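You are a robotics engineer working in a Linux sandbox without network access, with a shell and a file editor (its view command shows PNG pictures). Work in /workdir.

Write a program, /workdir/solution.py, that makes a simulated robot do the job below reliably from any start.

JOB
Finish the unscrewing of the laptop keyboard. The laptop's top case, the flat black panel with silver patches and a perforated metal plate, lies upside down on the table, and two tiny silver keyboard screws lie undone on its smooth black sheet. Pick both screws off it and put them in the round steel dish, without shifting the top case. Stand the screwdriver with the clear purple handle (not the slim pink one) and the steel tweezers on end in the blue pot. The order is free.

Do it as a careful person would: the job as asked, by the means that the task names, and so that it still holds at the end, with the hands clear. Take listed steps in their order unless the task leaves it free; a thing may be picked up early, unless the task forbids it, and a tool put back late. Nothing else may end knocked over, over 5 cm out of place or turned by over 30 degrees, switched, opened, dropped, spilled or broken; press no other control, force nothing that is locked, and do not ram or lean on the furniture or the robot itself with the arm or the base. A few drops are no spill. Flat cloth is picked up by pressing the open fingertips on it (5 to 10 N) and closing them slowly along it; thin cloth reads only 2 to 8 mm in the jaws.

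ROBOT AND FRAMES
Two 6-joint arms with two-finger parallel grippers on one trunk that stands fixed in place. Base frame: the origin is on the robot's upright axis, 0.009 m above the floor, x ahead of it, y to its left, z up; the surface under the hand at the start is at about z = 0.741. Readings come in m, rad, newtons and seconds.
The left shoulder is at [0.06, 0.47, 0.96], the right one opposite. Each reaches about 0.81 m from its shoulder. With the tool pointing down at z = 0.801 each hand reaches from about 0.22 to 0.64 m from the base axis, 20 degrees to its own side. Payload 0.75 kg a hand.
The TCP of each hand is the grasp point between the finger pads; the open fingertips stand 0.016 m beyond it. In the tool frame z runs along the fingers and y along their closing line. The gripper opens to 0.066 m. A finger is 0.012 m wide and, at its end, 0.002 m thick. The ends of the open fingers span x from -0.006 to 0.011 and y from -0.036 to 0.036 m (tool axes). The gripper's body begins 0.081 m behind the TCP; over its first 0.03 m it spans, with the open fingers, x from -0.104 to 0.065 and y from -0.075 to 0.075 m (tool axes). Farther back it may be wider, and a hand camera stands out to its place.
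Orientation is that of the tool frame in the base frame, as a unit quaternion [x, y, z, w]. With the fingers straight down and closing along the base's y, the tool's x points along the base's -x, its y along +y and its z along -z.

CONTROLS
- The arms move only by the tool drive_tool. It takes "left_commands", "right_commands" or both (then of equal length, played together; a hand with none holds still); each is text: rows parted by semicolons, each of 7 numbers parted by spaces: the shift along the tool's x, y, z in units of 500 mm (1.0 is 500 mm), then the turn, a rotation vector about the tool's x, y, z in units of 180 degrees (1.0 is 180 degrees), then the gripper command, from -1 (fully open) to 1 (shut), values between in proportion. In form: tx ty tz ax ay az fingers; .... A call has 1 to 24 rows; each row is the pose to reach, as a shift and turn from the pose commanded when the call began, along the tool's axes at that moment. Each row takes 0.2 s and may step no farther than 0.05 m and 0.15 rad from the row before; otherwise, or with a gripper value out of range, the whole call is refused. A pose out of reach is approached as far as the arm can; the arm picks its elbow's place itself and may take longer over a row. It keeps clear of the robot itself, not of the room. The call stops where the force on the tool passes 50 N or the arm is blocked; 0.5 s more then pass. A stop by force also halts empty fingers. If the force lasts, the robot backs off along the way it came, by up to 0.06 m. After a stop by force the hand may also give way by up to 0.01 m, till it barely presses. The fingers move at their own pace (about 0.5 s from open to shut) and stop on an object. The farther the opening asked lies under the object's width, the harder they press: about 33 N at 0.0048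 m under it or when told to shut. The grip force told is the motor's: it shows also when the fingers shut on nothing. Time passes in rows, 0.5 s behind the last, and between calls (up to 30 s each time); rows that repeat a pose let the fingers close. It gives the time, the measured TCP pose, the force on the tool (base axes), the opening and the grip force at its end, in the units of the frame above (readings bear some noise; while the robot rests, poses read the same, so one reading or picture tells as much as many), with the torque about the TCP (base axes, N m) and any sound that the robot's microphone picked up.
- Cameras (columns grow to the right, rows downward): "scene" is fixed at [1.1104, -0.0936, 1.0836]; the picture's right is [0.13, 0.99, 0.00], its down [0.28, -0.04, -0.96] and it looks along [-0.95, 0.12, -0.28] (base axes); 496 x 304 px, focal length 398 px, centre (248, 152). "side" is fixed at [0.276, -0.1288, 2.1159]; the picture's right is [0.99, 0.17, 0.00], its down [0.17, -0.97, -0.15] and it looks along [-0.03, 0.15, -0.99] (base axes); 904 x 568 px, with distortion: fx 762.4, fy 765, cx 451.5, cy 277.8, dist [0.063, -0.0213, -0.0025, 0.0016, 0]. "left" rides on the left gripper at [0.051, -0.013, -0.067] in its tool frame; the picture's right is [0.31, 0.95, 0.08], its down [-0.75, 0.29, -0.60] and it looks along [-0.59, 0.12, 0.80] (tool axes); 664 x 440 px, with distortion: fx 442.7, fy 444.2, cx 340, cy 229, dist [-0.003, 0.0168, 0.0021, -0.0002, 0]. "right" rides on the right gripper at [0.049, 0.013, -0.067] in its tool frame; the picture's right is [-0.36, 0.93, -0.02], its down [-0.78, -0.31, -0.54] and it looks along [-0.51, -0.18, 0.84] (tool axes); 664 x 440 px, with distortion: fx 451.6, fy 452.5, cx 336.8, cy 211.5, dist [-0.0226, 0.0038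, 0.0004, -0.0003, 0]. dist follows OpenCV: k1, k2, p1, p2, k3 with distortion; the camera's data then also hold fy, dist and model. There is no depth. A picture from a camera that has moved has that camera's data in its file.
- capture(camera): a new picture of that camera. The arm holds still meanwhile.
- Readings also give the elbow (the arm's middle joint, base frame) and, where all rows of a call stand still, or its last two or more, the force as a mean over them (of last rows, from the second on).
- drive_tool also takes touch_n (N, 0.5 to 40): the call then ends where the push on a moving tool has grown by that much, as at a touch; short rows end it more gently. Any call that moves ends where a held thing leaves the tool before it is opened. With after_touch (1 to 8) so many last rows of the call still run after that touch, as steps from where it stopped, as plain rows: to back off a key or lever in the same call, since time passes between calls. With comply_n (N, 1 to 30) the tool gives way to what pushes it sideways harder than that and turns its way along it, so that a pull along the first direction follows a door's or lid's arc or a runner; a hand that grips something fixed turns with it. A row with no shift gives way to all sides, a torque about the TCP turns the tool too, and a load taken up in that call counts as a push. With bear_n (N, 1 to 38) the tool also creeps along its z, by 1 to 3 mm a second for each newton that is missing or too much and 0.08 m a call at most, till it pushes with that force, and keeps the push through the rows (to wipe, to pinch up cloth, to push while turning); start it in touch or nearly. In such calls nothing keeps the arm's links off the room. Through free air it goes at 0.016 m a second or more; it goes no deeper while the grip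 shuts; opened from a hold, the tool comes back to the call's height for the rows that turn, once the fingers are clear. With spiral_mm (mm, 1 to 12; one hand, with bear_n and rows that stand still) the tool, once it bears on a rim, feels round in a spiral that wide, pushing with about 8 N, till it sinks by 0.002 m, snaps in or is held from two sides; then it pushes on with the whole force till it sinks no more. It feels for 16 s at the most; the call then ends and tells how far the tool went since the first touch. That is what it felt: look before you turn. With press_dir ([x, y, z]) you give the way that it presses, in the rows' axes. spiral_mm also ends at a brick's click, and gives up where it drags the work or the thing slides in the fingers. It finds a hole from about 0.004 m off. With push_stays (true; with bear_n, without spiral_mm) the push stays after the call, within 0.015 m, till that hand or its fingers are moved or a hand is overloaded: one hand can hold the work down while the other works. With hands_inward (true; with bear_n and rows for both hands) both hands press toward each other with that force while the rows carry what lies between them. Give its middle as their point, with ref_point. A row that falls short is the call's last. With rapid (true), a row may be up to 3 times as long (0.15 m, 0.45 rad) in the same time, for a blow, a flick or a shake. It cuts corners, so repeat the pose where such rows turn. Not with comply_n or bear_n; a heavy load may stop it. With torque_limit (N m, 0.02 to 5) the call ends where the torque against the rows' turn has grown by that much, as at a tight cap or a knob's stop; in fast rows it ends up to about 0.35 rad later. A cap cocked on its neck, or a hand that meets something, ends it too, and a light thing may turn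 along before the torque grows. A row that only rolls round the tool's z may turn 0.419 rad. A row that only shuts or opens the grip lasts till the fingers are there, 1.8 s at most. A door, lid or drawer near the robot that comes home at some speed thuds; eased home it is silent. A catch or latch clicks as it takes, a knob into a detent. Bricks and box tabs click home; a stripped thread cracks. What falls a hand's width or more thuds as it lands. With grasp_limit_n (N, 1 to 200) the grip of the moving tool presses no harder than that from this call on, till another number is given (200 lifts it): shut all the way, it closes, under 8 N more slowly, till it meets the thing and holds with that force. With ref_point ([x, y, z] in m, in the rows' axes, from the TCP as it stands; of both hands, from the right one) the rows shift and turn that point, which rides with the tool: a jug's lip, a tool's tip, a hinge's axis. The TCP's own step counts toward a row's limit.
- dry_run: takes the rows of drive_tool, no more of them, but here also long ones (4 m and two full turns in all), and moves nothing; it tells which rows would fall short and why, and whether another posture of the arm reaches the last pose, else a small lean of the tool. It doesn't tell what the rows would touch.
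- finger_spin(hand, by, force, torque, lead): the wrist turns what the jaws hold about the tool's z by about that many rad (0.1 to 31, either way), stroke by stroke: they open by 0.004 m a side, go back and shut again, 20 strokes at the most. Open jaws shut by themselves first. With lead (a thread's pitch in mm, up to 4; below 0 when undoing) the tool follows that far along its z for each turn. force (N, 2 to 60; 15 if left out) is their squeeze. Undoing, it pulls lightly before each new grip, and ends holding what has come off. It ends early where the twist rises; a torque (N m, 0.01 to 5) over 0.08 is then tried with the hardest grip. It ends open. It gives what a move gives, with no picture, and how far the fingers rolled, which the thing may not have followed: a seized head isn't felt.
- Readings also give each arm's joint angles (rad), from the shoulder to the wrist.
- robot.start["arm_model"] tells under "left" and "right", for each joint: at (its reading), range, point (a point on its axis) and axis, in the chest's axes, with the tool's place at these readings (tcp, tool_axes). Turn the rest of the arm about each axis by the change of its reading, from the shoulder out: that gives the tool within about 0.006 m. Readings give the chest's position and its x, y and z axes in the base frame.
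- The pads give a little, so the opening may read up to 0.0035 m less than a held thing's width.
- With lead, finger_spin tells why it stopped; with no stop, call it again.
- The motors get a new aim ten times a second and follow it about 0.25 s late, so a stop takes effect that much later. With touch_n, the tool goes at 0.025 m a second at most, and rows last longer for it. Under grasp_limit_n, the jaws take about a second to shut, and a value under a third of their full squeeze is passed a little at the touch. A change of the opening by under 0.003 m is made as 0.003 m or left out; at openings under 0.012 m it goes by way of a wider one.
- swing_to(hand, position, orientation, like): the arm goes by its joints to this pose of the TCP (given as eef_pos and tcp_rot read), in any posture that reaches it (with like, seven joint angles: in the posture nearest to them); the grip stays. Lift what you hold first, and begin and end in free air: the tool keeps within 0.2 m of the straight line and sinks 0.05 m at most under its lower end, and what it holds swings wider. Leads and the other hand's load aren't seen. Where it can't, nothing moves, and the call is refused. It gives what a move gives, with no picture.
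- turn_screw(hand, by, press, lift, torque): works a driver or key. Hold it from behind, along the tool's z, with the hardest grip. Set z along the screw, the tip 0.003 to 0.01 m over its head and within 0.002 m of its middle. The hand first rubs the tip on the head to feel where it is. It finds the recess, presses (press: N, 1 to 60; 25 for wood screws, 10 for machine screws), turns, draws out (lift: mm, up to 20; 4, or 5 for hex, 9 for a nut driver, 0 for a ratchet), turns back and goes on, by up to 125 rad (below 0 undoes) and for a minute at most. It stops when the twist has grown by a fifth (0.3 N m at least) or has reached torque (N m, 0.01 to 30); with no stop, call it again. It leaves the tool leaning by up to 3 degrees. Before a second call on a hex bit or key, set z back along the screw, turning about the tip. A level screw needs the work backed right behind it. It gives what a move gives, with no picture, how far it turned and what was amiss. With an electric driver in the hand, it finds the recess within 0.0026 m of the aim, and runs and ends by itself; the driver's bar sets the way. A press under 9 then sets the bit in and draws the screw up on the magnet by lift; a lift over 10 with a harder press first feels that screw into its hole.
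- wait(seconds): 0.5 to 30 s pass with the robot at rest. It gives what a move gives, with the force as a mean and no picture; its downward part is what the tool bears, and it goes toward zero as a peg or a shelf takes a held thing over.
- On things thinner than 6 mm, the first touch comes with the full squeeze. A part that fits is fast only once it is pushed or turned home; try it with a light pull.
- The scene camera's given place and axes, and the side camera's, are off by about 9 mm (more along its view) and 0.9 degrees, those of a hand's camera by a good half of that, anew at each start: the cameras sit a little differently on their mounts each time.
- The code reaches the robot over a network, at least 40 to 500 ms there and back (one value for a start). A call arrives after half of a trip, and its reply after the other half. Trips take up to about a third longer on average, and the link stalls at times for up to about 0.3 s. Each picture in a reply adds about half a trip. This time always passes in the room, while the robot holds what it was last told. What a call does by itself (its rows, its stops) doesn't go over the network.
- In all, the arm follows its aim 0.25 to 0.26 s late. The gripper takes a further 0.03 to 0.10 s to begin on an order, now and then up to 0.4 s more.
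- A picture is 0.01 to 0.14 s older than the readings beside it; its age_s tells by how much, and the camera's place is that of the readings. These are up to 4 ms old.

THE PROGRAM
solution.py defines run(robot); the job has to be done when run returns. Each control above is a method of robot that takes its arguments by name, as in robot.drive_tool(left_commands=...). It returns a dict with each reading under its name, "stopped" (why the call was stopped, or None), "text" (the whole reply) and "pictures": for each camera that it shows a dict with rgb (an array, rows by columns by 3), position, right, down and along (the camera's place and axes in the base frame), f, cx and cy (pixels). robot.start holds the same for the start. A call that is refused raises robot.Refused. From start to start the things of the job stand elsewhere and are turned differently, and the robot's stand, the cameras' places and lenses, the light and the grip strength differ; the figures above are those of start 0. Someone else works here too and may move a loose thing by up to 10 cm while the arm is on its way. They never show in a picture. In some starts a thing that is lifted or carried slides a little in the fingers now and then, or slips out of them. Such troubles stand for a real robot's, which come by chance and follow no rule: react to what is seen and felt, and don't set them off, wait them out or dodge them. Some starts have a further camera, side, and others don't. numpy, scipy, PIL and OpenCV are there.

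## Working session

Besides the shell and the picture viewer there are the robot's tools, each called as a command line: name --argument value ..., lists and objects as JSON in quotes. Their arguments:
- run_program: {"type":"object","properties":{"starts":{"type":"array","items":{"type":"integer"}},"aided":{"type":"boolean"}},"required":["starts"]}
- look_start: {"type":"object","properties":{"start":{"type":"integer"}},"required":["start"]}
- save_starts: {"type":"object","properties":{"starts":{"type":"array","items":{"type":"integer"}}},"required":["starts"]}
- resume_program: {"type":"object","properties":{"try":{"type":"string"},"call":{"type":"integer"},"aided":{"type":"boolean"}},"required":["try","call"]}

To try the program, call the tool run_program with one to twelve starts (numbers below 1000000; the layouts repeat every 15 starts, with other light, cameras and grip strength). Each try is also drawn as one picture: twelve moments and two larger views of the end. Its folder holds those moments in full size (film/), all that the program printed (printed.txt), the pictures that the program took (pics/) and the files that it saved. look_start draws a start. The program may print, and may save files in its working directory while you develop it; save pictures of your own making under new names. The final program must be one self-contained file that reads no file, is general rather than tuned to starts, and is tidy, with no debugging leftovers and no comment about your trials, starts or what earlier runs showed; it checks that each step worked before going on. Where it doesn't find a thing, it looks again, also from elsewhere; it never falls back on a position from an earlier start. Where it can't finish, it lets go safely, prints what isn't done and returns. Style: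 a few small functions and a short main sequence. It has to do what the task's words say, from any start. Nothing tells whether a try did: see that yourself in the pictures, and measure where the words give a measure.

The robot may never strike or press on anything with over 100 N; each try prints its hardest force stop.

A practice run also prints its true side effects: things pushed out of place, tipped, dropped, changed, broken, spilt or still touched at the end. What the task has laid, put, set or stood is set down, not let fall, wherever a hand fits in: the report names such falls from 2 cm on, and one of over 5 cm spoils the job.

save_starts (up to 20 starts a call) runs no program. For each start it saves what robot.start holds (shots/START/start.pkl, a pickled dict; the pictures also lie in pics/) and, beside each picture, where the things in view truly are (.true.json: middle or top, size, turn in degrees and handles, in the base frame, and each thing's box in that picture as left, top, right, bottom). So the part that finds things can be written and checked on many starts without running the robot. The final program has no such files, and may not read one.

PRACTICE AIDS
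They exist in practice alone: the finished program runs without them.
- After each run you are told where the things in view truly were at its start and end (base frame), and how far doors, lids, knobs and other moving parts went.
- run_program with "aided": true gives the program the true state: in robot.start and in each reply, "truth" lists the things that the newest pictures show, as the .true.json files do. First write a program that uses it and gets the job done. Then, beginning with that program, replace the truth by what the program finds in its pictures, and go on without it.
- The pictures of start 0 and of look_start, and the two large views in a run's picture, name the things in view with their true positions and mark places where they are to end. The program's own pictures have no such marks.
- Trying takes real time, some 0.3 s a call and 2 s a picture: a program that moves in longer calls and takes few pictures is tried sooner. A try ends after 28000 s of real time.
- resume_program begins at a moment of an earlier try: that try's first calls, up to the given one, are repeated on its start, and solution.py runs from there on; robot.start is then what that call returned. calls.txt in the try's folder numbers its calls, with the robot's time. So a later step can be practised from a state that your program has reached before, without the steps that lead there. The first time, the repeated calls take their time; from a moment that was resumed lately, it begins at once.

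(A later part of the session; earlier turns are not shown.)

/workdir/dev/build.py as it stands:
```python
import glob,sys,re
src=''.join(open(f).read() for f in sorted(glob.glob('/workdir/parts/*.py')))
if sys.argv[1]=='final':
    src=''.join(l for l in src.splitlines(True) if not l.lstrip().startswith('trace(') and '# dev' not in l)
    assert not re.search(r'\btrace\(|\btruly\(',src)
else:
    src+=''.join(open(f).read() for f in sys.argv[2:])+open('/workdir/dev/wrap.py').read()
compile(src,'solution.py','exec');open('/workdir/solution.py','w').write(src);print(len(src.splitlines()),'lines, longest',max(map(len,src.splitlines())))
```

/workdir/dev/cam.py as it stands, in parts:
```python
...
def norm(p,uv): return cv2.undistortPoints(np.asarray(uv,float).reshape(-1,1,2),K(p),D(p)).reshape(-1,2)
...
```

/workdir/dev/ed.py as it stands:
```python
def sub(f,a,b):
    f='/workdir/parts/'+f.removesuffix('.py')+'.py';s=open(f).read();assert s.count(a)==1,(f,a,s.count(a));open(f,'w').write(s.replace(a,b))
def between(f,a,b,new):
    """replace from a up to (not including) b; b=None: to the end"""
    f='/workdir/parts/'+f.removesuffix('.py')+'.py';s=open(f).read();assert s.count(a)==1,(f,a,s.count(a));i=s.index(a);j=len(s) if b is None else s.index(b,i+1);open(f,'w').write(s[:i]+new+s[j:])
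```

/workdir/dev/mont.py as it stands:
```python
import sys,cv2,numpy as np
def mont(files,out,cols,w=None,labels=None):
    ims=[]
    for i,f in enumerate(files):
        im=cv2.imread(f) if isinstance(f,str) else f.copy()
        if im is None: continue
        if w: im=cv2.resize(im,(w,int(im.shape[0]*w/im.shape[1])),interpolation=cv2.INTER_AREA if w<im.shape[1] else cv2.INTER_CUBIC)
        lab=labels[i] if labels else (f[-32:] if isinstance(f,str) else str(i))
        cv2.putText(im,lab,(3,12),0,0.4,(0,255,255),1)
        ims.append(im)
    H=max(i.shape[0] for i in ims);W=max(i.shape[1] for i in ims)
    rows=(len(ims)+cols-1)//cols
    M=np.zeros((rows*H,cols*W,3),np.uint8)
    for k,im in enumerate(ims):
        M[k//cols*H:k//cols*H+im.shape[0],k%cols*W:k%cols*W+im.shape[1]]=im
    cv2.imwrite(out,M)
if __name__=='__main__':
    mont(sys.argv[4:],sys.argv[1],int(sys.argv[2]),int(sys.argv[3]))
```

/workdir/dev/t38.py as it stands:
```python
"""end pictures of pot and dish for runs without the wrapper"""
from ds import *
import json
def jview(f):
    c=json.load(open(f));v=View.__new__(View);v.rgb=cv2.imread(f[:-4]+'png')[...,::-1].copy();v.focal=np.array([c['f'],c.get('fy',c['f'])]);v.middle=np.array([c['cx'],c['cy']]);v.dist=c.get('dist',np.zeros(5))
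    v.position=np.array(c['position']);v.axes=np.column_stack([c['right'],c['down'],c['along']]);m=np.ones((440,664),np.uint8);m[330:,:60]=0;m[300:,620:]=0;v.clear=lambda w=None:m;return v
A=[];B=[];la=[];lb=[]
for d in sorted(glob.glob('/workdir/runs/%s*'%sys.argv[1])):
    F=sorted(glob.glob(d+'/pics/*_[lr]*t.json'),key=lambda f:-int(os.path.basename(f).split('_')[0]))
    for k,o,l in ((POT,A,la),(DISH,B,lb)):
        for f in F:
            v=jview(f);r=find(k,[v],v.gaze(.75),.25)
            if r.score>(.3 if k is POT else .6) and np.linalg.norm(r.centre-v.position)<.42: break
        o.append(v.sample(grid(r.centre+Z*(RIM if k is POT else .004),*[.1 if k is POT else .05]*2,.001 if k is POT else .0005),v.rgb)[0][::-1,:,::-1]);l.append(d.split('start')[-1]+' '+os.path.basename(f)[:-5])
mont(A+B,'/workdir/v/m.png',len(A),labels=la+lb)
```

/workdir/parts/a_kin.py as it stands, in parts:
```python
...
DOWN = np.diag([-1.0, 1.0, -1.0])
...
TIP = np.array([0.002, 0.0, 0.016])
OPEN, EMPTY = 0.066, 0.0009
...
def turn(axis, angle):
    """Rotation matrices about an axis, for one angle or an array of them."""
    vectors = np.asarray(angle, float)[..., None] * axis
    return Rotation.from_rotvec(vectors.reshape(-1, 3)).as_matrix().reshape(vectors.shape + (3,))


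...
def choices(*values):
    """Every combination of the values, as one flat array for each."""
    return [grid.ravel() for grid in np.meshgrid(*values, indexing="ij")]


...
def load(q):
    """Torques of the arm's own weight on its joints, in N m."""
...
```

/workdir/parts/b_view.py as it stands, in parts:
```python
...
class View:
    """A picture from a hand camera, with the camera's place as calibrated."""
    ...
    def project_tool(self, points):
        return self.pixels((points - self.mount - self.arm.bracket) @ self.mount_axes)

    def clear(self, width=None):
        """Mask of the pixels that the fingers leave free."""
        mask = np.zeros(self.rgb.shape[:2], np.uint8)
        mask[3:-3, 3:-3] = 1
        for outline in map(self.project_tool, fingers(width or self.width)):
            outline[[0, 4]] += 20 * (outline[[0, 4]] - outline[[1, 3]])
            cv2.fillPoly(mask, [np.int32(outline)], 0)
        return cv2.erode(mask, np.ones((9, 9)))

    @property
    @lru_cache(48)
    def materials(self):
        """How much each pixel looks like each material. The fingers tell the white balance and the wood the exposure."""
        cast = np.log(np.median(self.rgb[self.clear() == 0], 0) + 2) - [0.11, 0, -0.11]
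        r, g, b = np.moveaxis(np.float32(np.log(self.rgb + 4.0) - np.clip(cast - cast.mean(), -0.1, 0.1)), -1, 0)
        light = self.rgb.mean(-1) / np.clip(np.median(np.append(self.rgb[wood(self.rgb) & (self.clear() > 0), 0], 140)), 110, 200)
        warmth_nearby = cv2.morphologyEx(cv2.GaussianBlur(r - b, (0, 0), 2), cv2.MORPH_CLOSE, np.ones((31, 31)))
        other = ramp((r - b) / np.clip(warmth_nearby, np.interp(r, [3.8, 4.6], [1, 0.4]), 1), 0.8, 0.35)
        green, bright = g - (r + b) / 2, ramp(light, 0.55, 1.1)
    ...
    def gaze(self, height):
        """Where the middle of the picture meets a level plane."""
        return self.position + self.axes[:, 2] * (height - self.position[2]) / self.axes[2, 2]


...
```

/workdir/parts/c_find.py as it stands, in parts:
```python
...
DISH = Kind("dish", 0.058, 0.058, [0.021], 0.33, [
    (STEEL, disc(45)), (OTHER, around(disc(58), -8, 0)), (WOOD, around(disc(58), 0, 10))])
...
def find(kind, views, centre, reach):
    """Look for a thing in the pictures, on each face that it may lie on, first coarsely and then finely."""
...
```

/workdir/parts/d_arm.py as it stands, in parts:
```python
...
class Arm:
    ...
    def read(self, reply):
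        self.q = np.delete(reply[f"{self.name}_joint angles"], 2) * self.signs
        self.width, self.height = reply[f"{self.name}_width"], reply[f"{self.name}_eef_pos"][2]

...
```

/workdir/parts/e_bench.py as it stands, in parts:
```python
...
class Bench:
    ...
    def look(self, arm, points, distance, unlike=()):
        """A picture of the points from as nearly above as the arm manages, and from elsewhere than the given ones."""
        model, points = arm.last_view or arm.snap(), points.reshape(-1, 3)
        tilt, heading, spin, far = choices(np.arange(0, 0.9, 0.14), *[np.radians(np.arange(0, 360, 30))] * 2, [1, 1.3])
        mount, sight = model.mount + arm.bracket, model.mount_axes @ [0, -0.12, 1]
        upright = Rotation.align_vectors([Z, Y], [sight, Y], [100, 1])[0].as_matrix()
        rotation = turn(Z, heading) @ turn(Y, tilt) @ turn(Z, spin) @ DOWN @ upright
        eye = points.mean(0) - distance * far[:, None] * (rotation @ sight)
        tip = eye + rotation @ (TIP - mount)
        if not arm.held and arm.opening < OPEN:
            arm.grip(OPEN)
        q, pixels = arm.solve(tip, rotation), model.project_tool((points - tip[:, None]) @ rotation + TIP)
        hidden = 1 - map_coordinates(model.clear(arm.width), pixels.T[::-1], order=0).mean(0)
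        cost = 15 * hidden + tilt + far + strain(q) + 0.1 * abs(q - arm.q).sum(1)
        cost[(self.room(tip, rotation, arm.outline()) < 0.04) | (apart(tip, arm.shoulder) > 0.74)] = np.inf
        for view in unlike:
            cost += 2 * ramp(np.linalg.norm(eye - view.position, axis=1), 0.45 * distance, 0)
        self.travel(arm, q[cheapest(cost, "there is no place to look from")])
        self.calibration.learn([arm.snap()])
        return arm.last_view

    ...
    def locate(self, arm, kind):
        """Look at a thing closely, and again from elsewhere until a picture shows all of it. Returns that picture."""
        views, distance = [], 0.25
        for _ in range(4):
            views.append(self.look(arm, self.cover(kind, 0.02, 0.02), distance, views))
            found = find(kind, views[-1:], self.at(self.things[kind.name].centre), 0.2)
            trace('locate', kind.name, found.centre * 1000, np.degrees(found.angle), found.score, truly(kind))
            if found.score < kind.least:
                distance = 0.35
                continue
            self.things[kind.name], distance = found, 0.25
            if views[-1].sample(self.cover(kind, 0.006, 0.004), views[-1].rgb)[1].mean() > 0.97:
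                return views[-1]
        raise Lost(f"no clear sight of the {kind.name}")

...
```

run_program --starts '[124,125,126,127,128,129,130,131]'

```text
start 124: the program ran to its end; ended at 801 s after 604 calls; force stops 0; side effects: none; picture: runs/028_start124/film.png
truly, at the start (base frame, m): steel screw dish middle [0.266, 0.066, 0.766], turned 175.0 degrees; clear purple screwdriver middle [0.374, 0.363, 0.76], turned 61.0 degrees; blue tool pot middle [0.48, 0.212, 0.797], turned -105.0 degrees; steel tweezers middle [0.523, -0.124, 0.755], turned 26.0 degrees; touchpad ribbon end middle [0.389, -0.079, 0.77], turned to -0.0 degrees (shut 0.0, open 80.0); touchpad ribbon fold middle [0.376, -0.097, 0.765], turned to -0.0 degrees (shut 0.0, open 80.0); old laptop keyboard middle [0.316, -0.167, 0.758], turned -89.0 degrees; touchpad ribbon root middle [0.387, -0.123, 0.763], turned to -0.5 degrees (shut 0.0, open 80.0); keyboard ribbon fold middle [0.397, -0.154, 0.771], turned to -1.6 degrees (shut 0.0, open 80.0); keyboard ribbon end middle [0.412, -0.151, 0.776], turned to -0.0 degrees (shut 0.0, open 80.0); laptop top case middle [0.324, -0.166, 0.759], turned -89.0 degrees; keyboard ribbon root middle [0.387, -0.156, 0.766], turned to -1.8 degrees (shut 0.0, open 80.0); silver foil tape middle [0.349, -0.188, 0.761], turned to -0.0 degrees (shut 0.0, open 150.0); tweezer leaf middle [0.518, -0.126, 0.76], turned to -0.0 degrees (shut 0.0, open 3.0); left laptop speaker middle [0.571, 0.256, 0.761], turned -71.0 degrees; right laptop speaker middle [0.603, 0.141, 0.761], turned -71.0 degrees
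truly, at the end (base frame, m): steel screw dish middle [0.265, 0.065, 0.766], turned 175.0 degrees; clear purple screwdriver middle [0.478, 0.223, 0.812], turned -40.0 degrees; blue tool pot middle [0.48, 0.213, 0.797], turned -105.0 degrees; steel tweezers middle [0.474, 0.208, 0.811], turned 58.0 degrees; tweezer leaf middle [0.471, 0.202, 0.812], turned to -0.0 degrees (shut 0.0, open 3.0)
truly, parts that move: touchpad ribbon end turns from 0 (shut) to 80 (open) degrees: -0 at the start, -0 to -0 on the way, -0 at the end; touchpad ribbon fold turns from 0 (shut) to 80 (open) degrees: -0 at the start, -0.3 to -0 on the way, -0.3 at the end; touchpad ribbon root turns from 0 (shut) to 80 (open) degrees: -0.5 at the start, -0.8 to -0.5 on the way, -0.8 at the end; keyboard ribbon fold turns from 0 (shut) to 80 (open) degrees: -1.6 at the start, -2.1 to -1.6 on the way, -2.1 at the end; keyboard ribbon end turns from 0 (shut) to 80 (open) degrees: -0 at the start, -0.2 to -0 on the way, -0.2 at the end; keyboard ribbon root turns from 0 (shut) to 80 (open) degrees: -1.8 at the start, -2.3 to -1.8 on the way, -2.3 at the end; silver foil tape turns from 0 (shut) to 150 (open) degrees: -0 at the start, -0 to -0 on the way, -0 at the end; tweezer leaf turns from 0 (shut) to 3 (open) degrees: -0 at the start, -0 to 0.1 on the way, -0 at the end
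first screw into the dish: no clear sight of the dish
first screw into the dish: no clear sight of the dish
first screw into the dish: no clear sight of the dish
Not done: first screw into the dish

start 125: the program ran to its end; ended at 536 s after 370 calls; force stops 0; side effects: none; picture: runs/028_start125/film.png
truly, at the start (base frame, m): keyboard screw middle [0.278, -0.03, 0.752], turned 73.0 degrees; steel screw dish middle [0.269, 0.144, 0.756], turned 170.0 degrees; keyboard screw middle [0.273, -0.09, 0.752], turned -75.0 degrees; clear purple screwdriver middle [0.287, 0.361, 0.75], turned 59.0 degrees; blue tool pot middle [0.466, 0.137, 0.787], turned 172.0 degrees; steel tweezers middle [0.536, 0.001, 0.745], turned 25.0 degrees; touchpad ribbon end middle [0.409, -0.024, 0.76], turned to -0.0 degrees (shut 0.0, open 80.0); touchpad ribbon fold middle [0.397, -0.043, 0.755], turned to -0.0 degrees (shut 0.0, open 80.0); old laptop keyboard middle [0.343, -0.117, 0.748], turned -85.0 degrees; touchpad ribbon root middle [0.41, -0.069, 0.753], turned to -0.5 degrees (shut 0.0, open 80.0); laptop top case middle [0.35, -0.116, 0.749], turned -85.0 degrees; keyboard ribbon fold middle [0.422, -0.098, 0.761], turned to -1.6 degrees (shut 0.0, open 80.0); keyboard ribbon end middle [0.437, -0.095, 0.766], turned to -0.0 degrees (shut 0.0, open 80.0); keyboard ribbon root middle [0.412, -0.101, 0.756], turned to -1.8 degrees (shut 0.0, open 80.0); silver foil tape middle [0.377, -0.136, 0.751], turned to -0.0 degrees (shut 0.0, open 150.0); tweezer leaf middle [0.531, -0.001, 0.75], turned to -0.0 degrees (shut 0.0, open 3.0)
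truly, at the end (base frame, m): keyboard screw middle [0.273, 0.127, 0.75], turned 80.0 degrees; steel screw dish middle [0.27, 0.138, 0.756], turned 170.0 degrees; keyboard screw middle [0.27, 0.152, 0.75], turned -77.0 degrees; clear purple screwdriver middle [0.472, 0.13, 0.802], turned 150.0 degrees; blue tool pot middle [0.466, 0.136, 0.787], turned 172.0 degrees; steel tweezers middle [0.474, 0.139, 0.799], turned -125.0 degrees
truly, parts that move: touchpad ribbon end turns from 0 (shut) to 80 (open) degrees: -0 at the start, -0.1 to -0 on the way, -0.1 at the end; touchpad ribbon fold turns from 0 (shut) to 80 (open) degrees: -0 at the start, -0.4 to -0 on the way, -0.4 at the end; touchpad ribbon root turns from 0 (shut) to 80 (open) degrees: -0.5 at the start, -0.9 to -0.5 on the way, -0.9 at the end; keyboard ribbon fold turns from 0 (shut) to 80 (open) degrees: -1.6 at the start, -2.2 to -1.6 on the way, -2.2 at the end; keyboard ribbon end turns from 0 (shut) to 80 (open) degrees: -0 at the start, -0.2 to -0 on the way, -0.2 at the end; keyboard ribbon root turns from 0 (shut) to 80 (open) degrees: -1.8 at the start, -2.3 to -1.8 on the way, -2.3 at the end; silver foil tape turns from 0 (shut) to 150 (open) degrees: -0 at the start, -0 to -0 on the way, -0 at the end; tweezer leaf turns from 0 (shut) to 3 (open) degrees: -0 at the start, -0 to -0 on the way, -0 at the end
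Done.

start 126: the program ran to its end; ended at 416 s after 315 calls; force stops 0; side effects: none; picture: runs/028_start126/film.png
truly, at the start (base frame, m): steel screw dish middle [0.469, -0.595, 0.769], turned -99.0 degrees; clear purple screwdriver middle [0.726, -0.579, 0.763], turned -21.0 degrees; blue tool pot middle [0.511, -0.768, 0.801], turned 94.0 degrees; steel tweezers middle [0.356, -0.941, 0.759], turned -108.0 degrees
truly, at the end (base frame, m): steel screw dish middle [0.468, -0.596, 0.769], turned -99.0 degrees; clear purple screwdriver middle [0.505, -0.76, 0.816], turned -29.0 degrees; blue tool pot middle [0.511, -0.767, 0.801], turned 94.0 degrees
truly, parts that move: touchpad ribbon end turns from 0 (shut) to 80 (open) degrees: -0 at the start, -0.1 to -0 on the way, -0.1 at the end; touchpad ribbon fold turns from 0 (shut) to 80 (open) degrees: -0 at the start, -0.3 to -0 on the way, -0.3 at the end; touchpad ribbon root turns from 0 (shut) to 80 (open) degrees: -0.5 at the start, -0.9 to -0.5 on the way, -0.9 at the end; keyboard ribbon end turns from 0 (shut) to 80 (open) degrees: -0 at the start, -0.2 to -0 on the way, -0.2 at the end; keyboard ribbon fold turns from 0 (shut) to 80 (open) degrees: -1.6 at the start, -2.1 to -1.6 on the way, -2.1 at the end; keyboard ribbon root turns from 0 (shut) to 80 (open) degrees: -1.8 at the start, -2.3 to -1.8 on the way, -2.3 at the end; silver foil tape turns from 0 (shut) to 150 (open) degrees: -0 at the start, -0 to -0 on the way, -0 at the end; tweezer leaf turns from 0 (shut) to 3 (open) degrees: -0 at the start, -0 to 0.5 on the way, -0 at the end
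Done.

start 127: the program ran to its end; ended at 592 s after 417 calls; force stops 0; side effects: none; picture: runs/028_start127/film.png
truly, at the start (base frame, m): keyboard screw middle [0.275, -0.04, 0.748], turned 128.0 degrees; steel screw dish middle [0.266, 0.159, 0.753], turned -142.0 degrees; clear purple screwdriver middle [0.321, 0.322, 0.747], turned -30.0 degrees; blue tool pot middle [0.453, 0.175, 0.784], turned -37.0 degrees; steel tweezers middle [0.548, 0.019, 0.742], turned 77.0 degrees; old laptop keyboard middle [0.336, -0.129, 0.745], turned -87.0 degrees; touchpad ribbon fold middle [0.392, -0.056, 0.752], turned to -0.0 degrees (shut 0.0, open 80.0); touchpad ribbon end middle [0.404, -0.038, 0.756], turned to -0.0 degrees (shut 0.0, open 80.0); laptop top case middle [0.343, -0.128, 0.746], turned -87.0 degrees; touchpad ribbon root middle [0.404, -0.082, 0.75], turned to -0.5 degrees (shut 0.0, open 80.0); keyboard ribbon fold middle [0.416, -0.112, 0.758], turned to -1.6 degrees (shut 0.0, open 80.0); keyboard ribbon root middle [0.405, -0.115, 0.753], turned to -1.8 degrees (shut 0.0, open 80.0); keyboard ribbon end middle [0.43, -0.109, 0.763], turned to -0.0 degrees (shut 0.0, open 80.0); silver foil tape middle [0.369, -0.148, 0.748], turned to -0.0 degrees (shut 0.0, open 150.0); right laptop speaker middle [0.535, 0.326, 0.748], turned -127.0 degrees; tweezer leaf middle [0.547, 0.014, 0.747], turned to -0.0 degrees (shut 0.0, open 3.0)
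truly, at the end (base frame, m): steel screw dish middle [0.266, 0.16, 0.753], turned -142.0 degrees; clear purple screwdriver middle [0.462, 0.173, 0.799], turned 142.0 degrees; blue tool pot middle [0.453, 0.175, 0.784], turned -37.0 degrees; steel tweezers middle [0.454, 0.163, 0.799], turned 47.0 degrees
truly, parts that move: touchpad ribbon fold turns from 0 (shut) to 80 (open) degrees: -0 at the start, -0.6 to -0 on the way, -0.6 at the end; touchpad ribbon end turns from 0 (shut) to 80 (open) degrees: -0 at the start, -0.1 to -0 on the way, -0.1 at the end; touchpad ribbon root turns from 0 (shut) to 80 (open) degrees: -0.5 at the start, -1.2 to -0.5 on the way, -1.2 at the end; keyboard ribbon fold turns from 0 (shut) to 80 (open) degrees: -1.6 at the start, -2.6 to -1.6 on the way, -2.6 at the end; keyboard ribbon root turns from 0 (shut) to 80 (open) degrees: -1.8 at the start, -2.8 to -1.8 on the way, -2.8 at the end; keyboard ribbon end turns from 0 (shut) to 80 (open) degrees: -0 at the start, -0.3 to -0 on the way, -0.3 at the end; silver foil tape turns from 0 (shut) to 150 (open) degrees: -0 at the start, -0 to -0 on the way, -0 at the end; tweezer leaf turns from 0 (shut) to 3 (open) degrees: -0 at the start, -0 to 0.2 on the way, -0 at the end
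second screw into the dish: the fingers are empty
tweezers into the pot: the tool has been moved
Done.

start 128: the program ran to its end; ended at 556 s after 405 calls; force stops 0; side effects: none; picture: runs/028_start128/film.png
truly, at the start (base frame, m): steel screw dish middle [0.265, 0.019, 0.752], turned -94.0 degrees; clear purple screwdriver middle [0.426, 0.147, 0.746], turned -50.0 degrees; blue tool pot middle [0.442, 0.026, 0.783], turned 88.0 degrees; steel tweezers middle [0.475, -0.157, 0.741], turned -81.0 degrees; keyboard ribbon end middle [0.384, -0.253, 0.762], turned to -0.0 degrees (shut 0.0, open 80.0); keyboard ribbon fold middle [0.369, -0.253, 0.757], turned to -1.6 degrees (shut 0.0, open 80.0); keyboard ribbon root middle [0.358, -0.253, 0.752], turned to -1.8 degrees (shut 0.0, open 80.0); touchpad ribbon root middle [0.364, -0.221, 0.749], turned to -0.5 degrees (shut 0.0, open 80.0); touchpad ribbon end middle [0.375, -0.178, 0.756], turned to -0.0 degrees (shut 0.0, open 80.0); touchpad ribbon fold middle [0.359, -0.193, 0.751], turned to -0.0 degrees (shut 0.0, open 80.0); silver foil tape middle [0.315, -0.277, 0.747], turned to -0.0 degrees (shut 0.0, open 150.0); laptop top case middle [0.294, -0.251, 0.745], turned -100.0 degrees; tweezer leaf middle [0.475, -0.152, 0.746], turned to -0.0 degrees (shut 0.0, open 3.0); old laptop keyboard middle [0.287, -0.251, 0.744], turned -100.0 degrees; yellow-capped precision screwdriver middle [0.654, -0.175, 0.746], turned 11.0 degrees; screwdriver bit middle [0.656, -0.197, 0.742], turned 49.0 degrees
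truly, at the end (base frame, m): keyboard screw middle [0.265, 0.033, 0.746], turned 92.0 degrees; steel screw dish middle [0.265, 0.019, 0.752], turned -94.0 degrees; clear purple screwdriver middle [0.446, 0.016, 0.798], turned 152.0 degrees; blue tool pot middle [0.442, 0.026, 0.783], turned 88.0 degrees; steel tweezers middle [0.444, 0.034, 0.793], turned 92.0 degrees; keyboard ribbon end middle [0.384, -0.253, 0.761], turned to -0.3 degrees (shut 0.0, open 80.0); silver foil tape middle [0.315, -0.277, 0.747], turned to -0.0 degrees (shut 0.0, open 150.0); keyboard ribbon fold middle [0.369, -0.252, 0.757], turned to -2.5 degrees (shut 0.0, open 80.0); keyboard ribbon root middle [0.358, -0.252, 0.752], turned to -2.6 degrees (shut 0.0, open 80.0)
truly, parts that move: keyboard ribbon end turns from 0 (shut) to 80 (open) degrees: -0 at the start, -0.3 to -0 on the way, -0.3 at the end; keyboard ribbon fold turns from 0 (shut) to 80 (open) degrees: -1.6 at the start, -2.5 to -1.6 on the way, -2.5 at the end; keyboard ribbon root turns from 0 (shut) to 80 (open) degrees: -1.8 at the start, -2.6 to -1.8 on the way, -2.6 at the end; touchpad ribbon root turns from 0 (shut) to 80 (open) degrees: -0.5 at the start, -1.1 to -0.5 on the way, -1.1 at the end; touchpad ribbon end turns from 0 (shut) to 80 (open) degrees: -0 at the start, -0.1 to -0 on the way, -0.1 at the end; touchpad ribbon fold turns from 0 (shut) to 80 (open) degrees: -0 at the start, -0.6 to -0 on the way, -0.6 at the end; silver foil tape turns from 0 (shut) to 150 (open) degrees: -0 at the start, -0 to -0 on the way, -0 at the end; tweezer leaf turns from 0 (shut) to 3 (open) degrees: -0 at the start, -0 to 0.1 on the way, -0 at the end
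tweezers into the pot: the tool has been moved
Done.

start 129: the program ran to its end; ended at 484 s after 342 calls; force stops 0; side effects: none; picture: runs/028_start129/film.png
truly, at the start (base frame, m): keyboard screw middle [0.292, -0.112, 0.761], turned 84.0 degrees; steel screw dish middle [0.36, 0.025, 0.766], turned 94.0 degrees; clear purple screwdriver middle [0.373, 0.166, 0.76], turned -145.0 degrees; blue tool pot middle [0.499, 0.167, 0.797], turned 120.0 degrees; steel tweezers middle [0.518, -0.176, 0.755], turned -81.0 degrees; touchpad ribbon fold middle [0.397, -0.149, 0.765], turned to -0.0 degrees (shut 0.0, open 80.0); touchpad ribbon end middle [0.413, -0.133, 0.769], turned to -0.0 degrees (shut 0.0, open 80.0); old laptop keyboard middle [0.326, -0.208, 0.757], turned -99.0 degrees; keyboard ribbon fold middle [0.408, -0.208, 0.771], turned to -1.6 degrees (shut 0.0, open 80.0); keyboard ribbon end middle [0.423, -0.208, 0.776], turned to -0.0 degrees (shut 0.0, open 80.0); touchpad ribbon root middle [0.403, -0.176, 0.763], turned to -0.5 degrees (shut 0.0, open 80.0); keyboard ribbon root middle [0.397, -0.208, 0.766], turned to -1.8 degrees (shut 0.0, open 80.0); laptop top case middle [0.333, -0.208, 0.759], turned -99.0 degrees; silver foil tape middle [0.355, -0.234, 0.761], turned to -0.0 degrees (shut 0.0, open 150.0); tweezer leaf middle [0.517, -0.171, 0.759], turned to -0.0 degrees (shut 0.0, open 3.0); left laptop speaker middle [0.605, 0.223, 0.761], turned -77.0 degrees
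truly, at the end (base frame, m): keyboard screw middle [0.363, 0.038, 0.76], turned -179.0 degrees; steel screw dish middle [0.36, 0.027, 0.766], turned 94.0 degrees; keyboard screw middle [0.358, 0.014, 0.76], turned -30.0 degrees; clear purple screwdriver middle [0.509, 0.171, 0.812], turned 159.0 degrees; blue tool pot middle [0.499, 0.167, 0.797], turned 120.0 degrees; steel tweezers middle [0.498, 0.161, 0.808], turned 60.0 degrees; silver foil tape middle [0.355, -0.233, 0.761], turned to -0.0 degrees (shut 0.0, open 150.0)
truly, parts that move: touchpad ribbon fold turns from 0 (shut) to 80 (open) degrees: -0 at the start, -0.3 to -0 on the way, -0.3 at the end; touchpad ribbon end turns from 0 (shut) to 80 (open) degrees: -0 at the start, -0.1 to -0 on the way, -0.1 at the end; keyboard ribbon fold turns from 0 (shut) to 80 (open) degrees: -1.6 at the start, -2.1 to -1.6 on the way, -2.1 at the end; keyboard ribbon end turns from 0 (shut) to 80 (open) degrees: -0 at the start, -0.2 to -0 on the way, -0.2 at the end; touchpad ribbon root turns from 0 (shut) to 80 (open) degrees: -0.5 at the start, -0.9 to -0.5 on the way, -0.9 at the end; keyboard ribbon root turns from 0 (shut) to 80 (open) degrees: -1.8 at the start, -2.3 to -1.8 on the way, -2.3 at the end; silver foil tape turns from 0 (shut) to 150 (open) degrees: -0 at the start, -0 to -0 on the way, -0 at the end; tweezer leaf turns from 0 (shut) to 3 (open) degrees: -0 at the start, -0 to 1.4 on the way, -0 at the end
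Done.

start 130: the program ran to its end; ended at 509 s after 342 calls; force stops 0; side effects: none; picture: runs/028_start130/film.png
truly, at the start (base frame, m): steel screw dish middle [0.368, 0.671, 0.771], turned 59.0 degrees; clear purple screwdriver middle [0.182, 0.838, 0.765], turned -50.0 degrees; blue tool pot middle [0.417, 0.827, 0.802], turned -92.0 degrees; steel tweezers middle [0.643, 0.766, 0.76], turned 124.0 degrees
truly, at the end (base frame, m): steel screw dish middle [0.369, 0.67, 0.771], turned 59.0 degrees; clear purple screwdriver middle [0.408, 0.824, 0.817], turned 47.0 degrees; blue tool pot middle [0.417, 0.827, 0.802], turned -92.0 degrees; steel tweezers middle [0.421, 0.83, 0.815], turned -144.0 degrees; old laptop keyboard middle [0.562, 0.549, 0.763], turned -33.0 degrees
truly, parts that move: touchpad ribbon end turns from 0 (shut) to 80 (open) degrees: -0 at the start, -0.1 to -0 on the way, -0.1 at the end; touchpad ribbon fold turns from 0 (shut) to 80 (open) degrees: -0 at the start, -0.4 to -0 on the way, -0.4 at the end; laptop screen lid turns from 0 (shut) to 130 (open) degrees: 94.2 at the start, 94.2 to 94.2 on the way, 94.2 at the end; touchpad ribbon root turns from 0 (shut) to 80 (open) degrees: -0.5 at the start, -0.9 to -0.5 on the way, -0.9 at the end; tweezer leaf turns from 0 (shut) to 3 (open) degrees: -0 at the start, -0 to 3.3 on the way, -0 at the end; keyboard ribbon end turns from 0 (shut) to 80 (open) degrees: -0 at the start, -0.2 to -0 on the way, -0.2 at the end; keyboard ribbon fold turns from 0 (shut) to 80 (open) degrees: -1.6 at the start, -2.2 to -1.6 on the way, -2.2 at the end; keyboard ribbon root turns from 0 (shut) to 80 (open) degrees: -1.8 at the start, -2.3 to -1.8 on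 the way, -2.3 at the end
Done.

start 131: the program ran to its end; ended at 443 s after 287 calls; force stops 0; side effects: none; picture: runs/028_start131/film.png
truly, at the start (base frame, m): steel screw dish middle [0.539, -0.503, 0.77], turned 44.0 degrees; clear purple screwdriver middle [0.723, -0.276, 0.764], turned 49.0 degrees; blue tool pot middle [0.801, -0.524, 0.802], turned -101.0 degrees; steel tweezers middle [0.657, -0.718, 0.76], turned 6.0 degrees
truly, at the end (base frame, m): steel screw dish middle [0.539, -0.503, 0.77], turned 44.0 degrees; clear purple screwdriver middle [0.809, -0.525, 0.817], turned -162.0 degrees; blue tool pot middle [0.801, -0.525, 0.802], turned -101.0 degrees; steel tweezers middle [0.793, -0.522, 0.816], turned 0.0 degrees; old laptop keyboard middle [0.422, -0.702, 0.762], turned -129.0 degrees
truly, parts that move: touchpad ribbon fold turns from 0 (shut) to 80 (open) degrees: -0 at the start, -0.4 to -0 on the way, -0.4 at the end; touchpad ribbon end turns from 0 (shut) to 80 (open) degrees: -0 at the start, -0.1 to -0 on the way, -0.1 at the end; silver foil tape turns from 0 (shut) to 150 (open) degrees: -0 at the start, -0 to -0 on the way, -0 at the end; touchpad ribbon root turns from 0 (shut) to 80 (open) degrees: -0.5 at the start, -1 to -0.5 on the way, -1 at the end; keyboard ribbon root turns from 0 (shut) to 80 (open) degrees: -1.8 at the start, -2.4 to -1.8 on the way, -2.4 at the end; keyboard ribbon fold turns from 0 (shut) to 80 (open) degrees: -1.6 at the start, -2.3 to -1.6 on the way, -2.3 at the end; keyboard ribbon end turns from 0 (shut) to 80 (open) degrees: -0 at the start, -0.2 to -0 on the way, -0.2 at the end; tweezer leaf turns from 0 (shut) to 3 (open) degrees: -0 at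 the start, -0 to 0.2 on the way, -0 at the end
Done.
```

```bash
cd /workdir && cd dev && python3 t38.py 028; cd ../runs/028_start124; grep capture calls.txt | awk '{printf "%s(%d) ", $1, $2}'; ls pics | grep png | tr '\n' ' '
```

```text
8(10) 11(12) 14(15) 17(18) 20(21) 23(23) 26(26) 29(29) 32(32) 35(35) 38(37) 41(40) 44(43) 47(46) 54(55) 57(58) 60(61) 63(63) 66(66) 69(69) 72(72) 75(74) 78(77) 81(80) 84(83) 87(85) 90(88) 93(91) 96(94) 99(125) 102(129) 105(133) 109(139) 112(144) 120(157) 141(177) 161(198) 164(201) 167(205) 171(210) 174(213) 177(216) 180(220) 187(229) 191(235) 194(239) 200(252) 223(275) 260(309) 263(312) 266(316) 270(321) 274(330) 277(334) 284(348) 307(378) 309(380) 311(383) 318(395) 321(399) 327(415) 332(421) 343(441) 374(478) 376(480) 378(483) 387(499) 392(508) 395(511) 398(514) 401(517) 404(520) 407(523) 410(526) 413(529) 416(532) 419(535) 422(538) 425(541) 428(544) 431(547) 438(557) 441(560) 444(563) 447(566) 450(569) 453(572) 456(575) 459(578) 462(582) 465(585) 468(587) 471(591) 474(594) 477(597) 480(600) 483(633) 486(637) 489(641) 492(646) 499(657) 502(660) 505(663) 508(666) 511(669) 514(672) 517(675) 520(678) 523(681) 526(684) 529(687) 532(690) 535(693) 538(696) 545(706) 548(709) 551(712) 554(715) 557(718) 560(721) 563(724) 566(727) 569(730) 572(733) 575(736) 578(739) 581(742) 584(745) 587(748) 590(782) 593(786) 596(790) 599(795) 000_left.png 000_right.png 000_scene.png 000_side.png 009_left.png 013_left.png 016_left.png 020_left.png 023_left.png 027_left.png 030_left.png 034_left.png 037_left.png 041_left.png 044_left.png 048_left.png 051_left.png 055_left.png 063_right.png 067_right.png 070_right.png 074_right.png 077_right.png 081_right.png 084_right.png 088_right.png 091_right.png 095_right.png 098_right.png 102_right.png 105_right.png 109_right.png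 112_right.png 116_right.png 119_right.png 123_right.png 128_right.png 131_right.png 140_right.png 164_scene.png 186_right.png 189_right.png 192_right.png 197_right.png 200_right.png 203_right.png 207_right.png 214_right.png 219_right.png 222_right.png 229_right.png 254_scene.png 293_right.png 296_right.png 299_right.png 303_right.png 308_right.png 311_right.png 319_right.png 344_scene.png 346_scene.png 348_scene.png 355_right.png 358_right.png 365_left.png 370_left.png 382_left.png 415_scene.png 417_scene.png 419_scene.png 428_left.png 433_left.png 437_left.png 440_left.png 443_left.png 446_left.png 449_left.png 452_left.png 455_left.png 458_left.png 461_left.png 465_left.png 468_left.png 471_left.png 474_left.png 481_right.png 484_right.png 487_right.png 491_right.png 494_right.png 497_right.png 500_right.png 503_right.png 506_right.png 509_right.png 512_right.png 515_right.png 518_right.png 522_right.png 525_right.png 529_right.png 532_right.png 535_right.png 538_right.png 545_left.png 548_left.png 551_left.png 555_left.png 558_left.png 561_left.png 564_left.png 567_left.png 570_left.png 573_left.png 576_left.png 579_left.png 582_left.png 585_left.png 593_right.png 596_right.png 599_right.png 602_right.png 605_right.png 608_right.png 611_right.png 614_right.png 617_right.png 620_right.png 623_right.png 627_right.png 630_right.png 633_right.png 636_right.png 640_right.png 643_right.png 646_right.png 649_right.png 
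```

View /workdir/v/m.png

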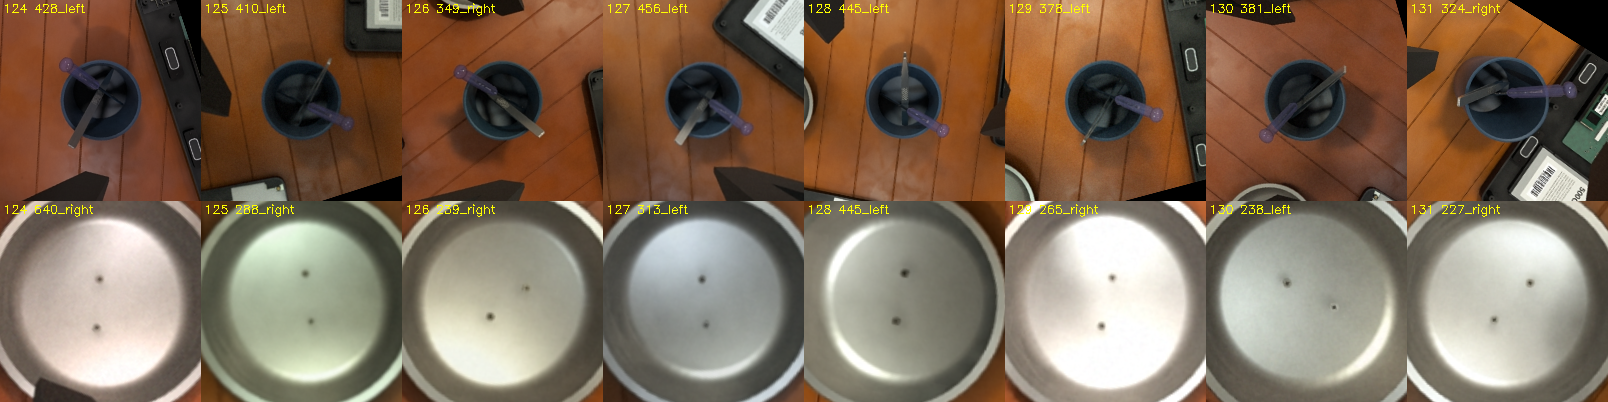

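```bash
cd /workdir/dev && cat > t39.py <<'EOF'
exec(open('t38.py').read().split('A=[]')[0])
ims=[];lab=[]
for n in (116,186,189,192,197,200,640,643,646,649):
    v=jview(f'/workdir/runs/028_start124/pics/{n}_right.json');r=find(DISH,[v],v.gaze(.75),.25)
    ims.append(v.rgb[...,::-1]);lab.append('%d %.2f d%.2f'%(n,r.score,np.linalg.norm(r.centre-v.position)))
mont(ims,'/workdir/v/m.png',4,400,lab)
EOF
python3 t39.py
```

```text
(no output)
```

View /workdir/v/m.png

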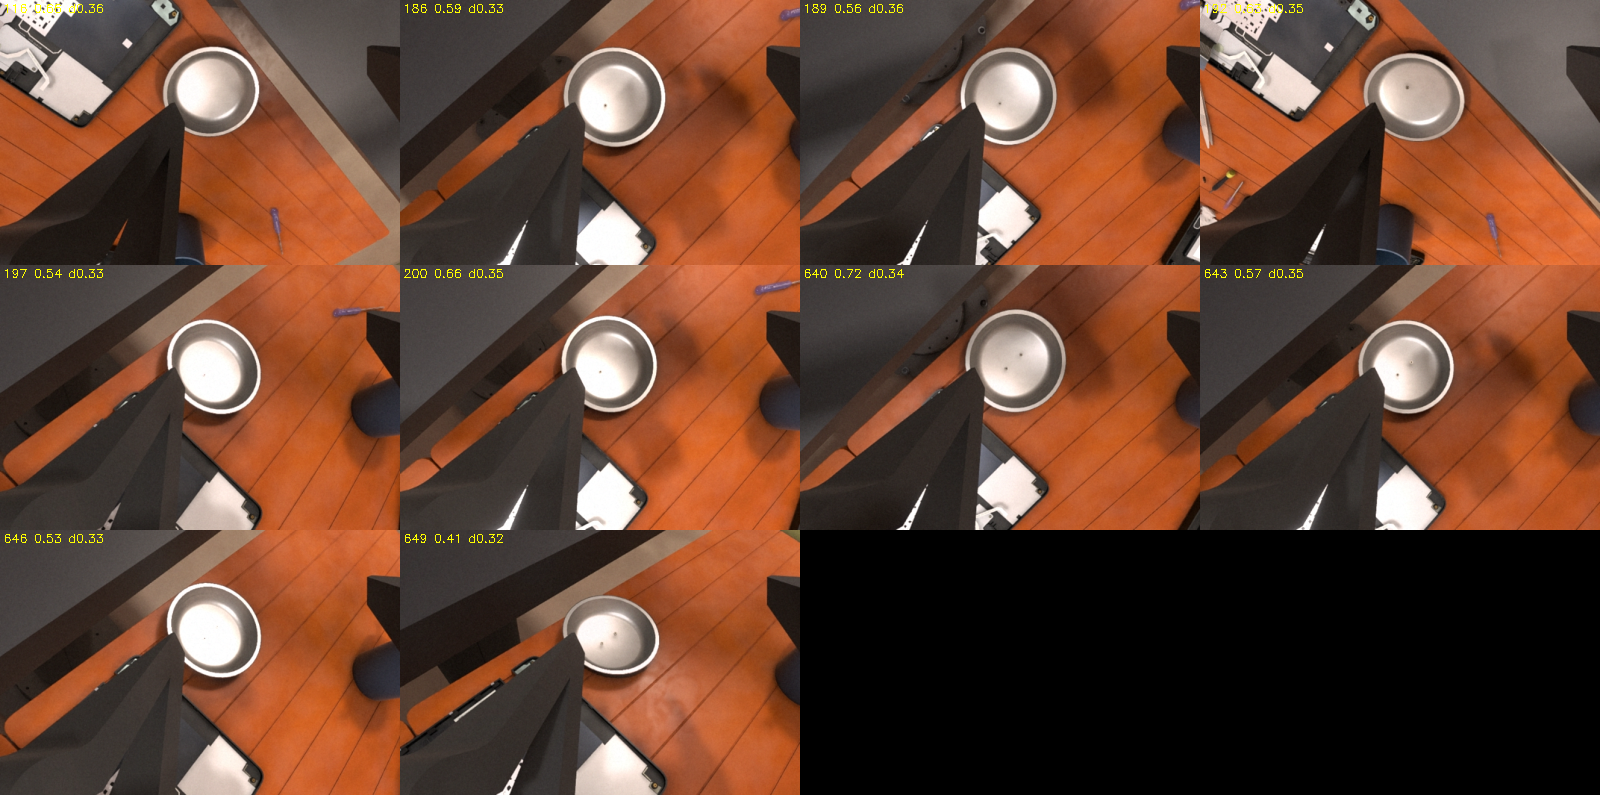

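```bash
cd /workdir/dev && cat > t40.py <<'EOF'
from ds import *
rows=[]
for f in sorted(glob.glob('/workdir/shots/*/start.pkl')):
    st=pickle.load(open(f,'rb'))
    for h in ('left','right'):
        if h not in st['pictures']: continue
        a=Arm(NS(start=st),h);v=View(st['pictures'][h],a);d=cv2.distanceTransform(v.clear(OPEN),cv2.DIST_L2,5)
        p=(v.middle+v.focal*[0,-.12]).astype(int);_,top,_,loc=cv2.minMaxLoc(d)
        mid=v.project_tool(TIP)
        rows.append([int(f.split('/')[-2]),h=='left',d[p[1],p[0]],top,*loc,*mid])
rows=np.array(rows,int);print(rows[np.argsort(rows[:,2])][np.r_[0:12,20:80:10]]);print(rows.min(0),rows.max(0),rows.mean(0),rows.std(0))
EOF
python3 t40.py
```

```text
[[ 76   1  60 149 246 283 288 155]
 [ 35   1  78 170 233 262 276 147]
 [  9   0  79 146 375 287 350 165]
 [ 11   1  79 173 233 259 282 125]
 [  6   1  83 152 281 280 315 138]
 [ 23   0  86 130 296 137 314 212]
 [ 15   0  86 138 392 294 374 202]
 [ 10   0  86 159 377 273 347 147]
 [ 37   0  88 136 363 143 369 221]
 [ 22   0  89 139 317 293 302 169]
 [  1   0  89 145 378 287 349 174]
 [ 23   1  92 135 291 297 317 206]
 [ 19   1  99 146 287 286 317 179]
 [  1   1 106 144 384 151 371 221]
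 [ 25   1 111 158 365 274 381 181]
 [ 33   0 118 149 323 283 294 196]
 [ 12   0 127 151 357 282 323 169]
 [  0   1 135 157 322 275 355 180]]
[  0   0  60 130 233 137 276 125] [ 76   1 141 173 398 297 381 235] [ 20.88   0.5  111.73 152.16 327.93 263.55 330.2  176.11] [14.35  0.5  18.03  9.51 38.6  42.63 25.44 26.09]
```

```bash
cd /workdir/dev && python3 - <<'EOF'
from ed import *
sub('b_view','''    @property
    @lru_cache(48)''','''    def sights(self):
        """Lines of sight in the tool frame, from over the fingertips to the middle of the picture's widest free part."""
        widest = cv2.minMaxLoc(cv2.distanceTransform(self.clear(OPEN), cv2.DIST_L2, 5))[3]
        return np.linspace([0, -0.12, 1], [*((widest - self.middle) / self.focal), 1], 3) @ self.mount_axes.T

    @property
    @lru_cache(48)''')
between('e_bench','        tilt, heading, spin, far = choices(','        if not arm.held and arm.opening','''        uprights = np.array([Rotation.align_vectors([Z, Y], [sight, Y], [100, 1])[0].as_matrix() for sight in model.sights()])
        tilt, heading, spin, far, sight = choices(np.arange(0, 0.9, 0.14), *[np.radians(np.arange(0, 360, 30))] * 2, [1, 1.3], range(3))
        frame = turn(Z, heading) @ turn(Y, tilt) @ turn(Z, spin) @ DOWN
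        eye, rotation = points.mean(0) - distance * far[:, None] * frame[..., 2], frame @ uprights[sight]
        tip = eye + rotation @ (TIP - model.mount - arm.bracket)
''')
sub('e_bench','''        for _ in range(4):
            views.append(self.look''','''        for share in (0.97, 0.97, 0.92, 0.85):
            views.append(self.look''')
sub('e_bench','[1].mean() > 0.97:','[1].mean() > share:')
sub('e_bench','until a picture shows all of it.','until a picture shows nearly all of it.')
EOF
cd .. && python3 dev/build.py dev
```

```text
1151 lines, longest 232
```

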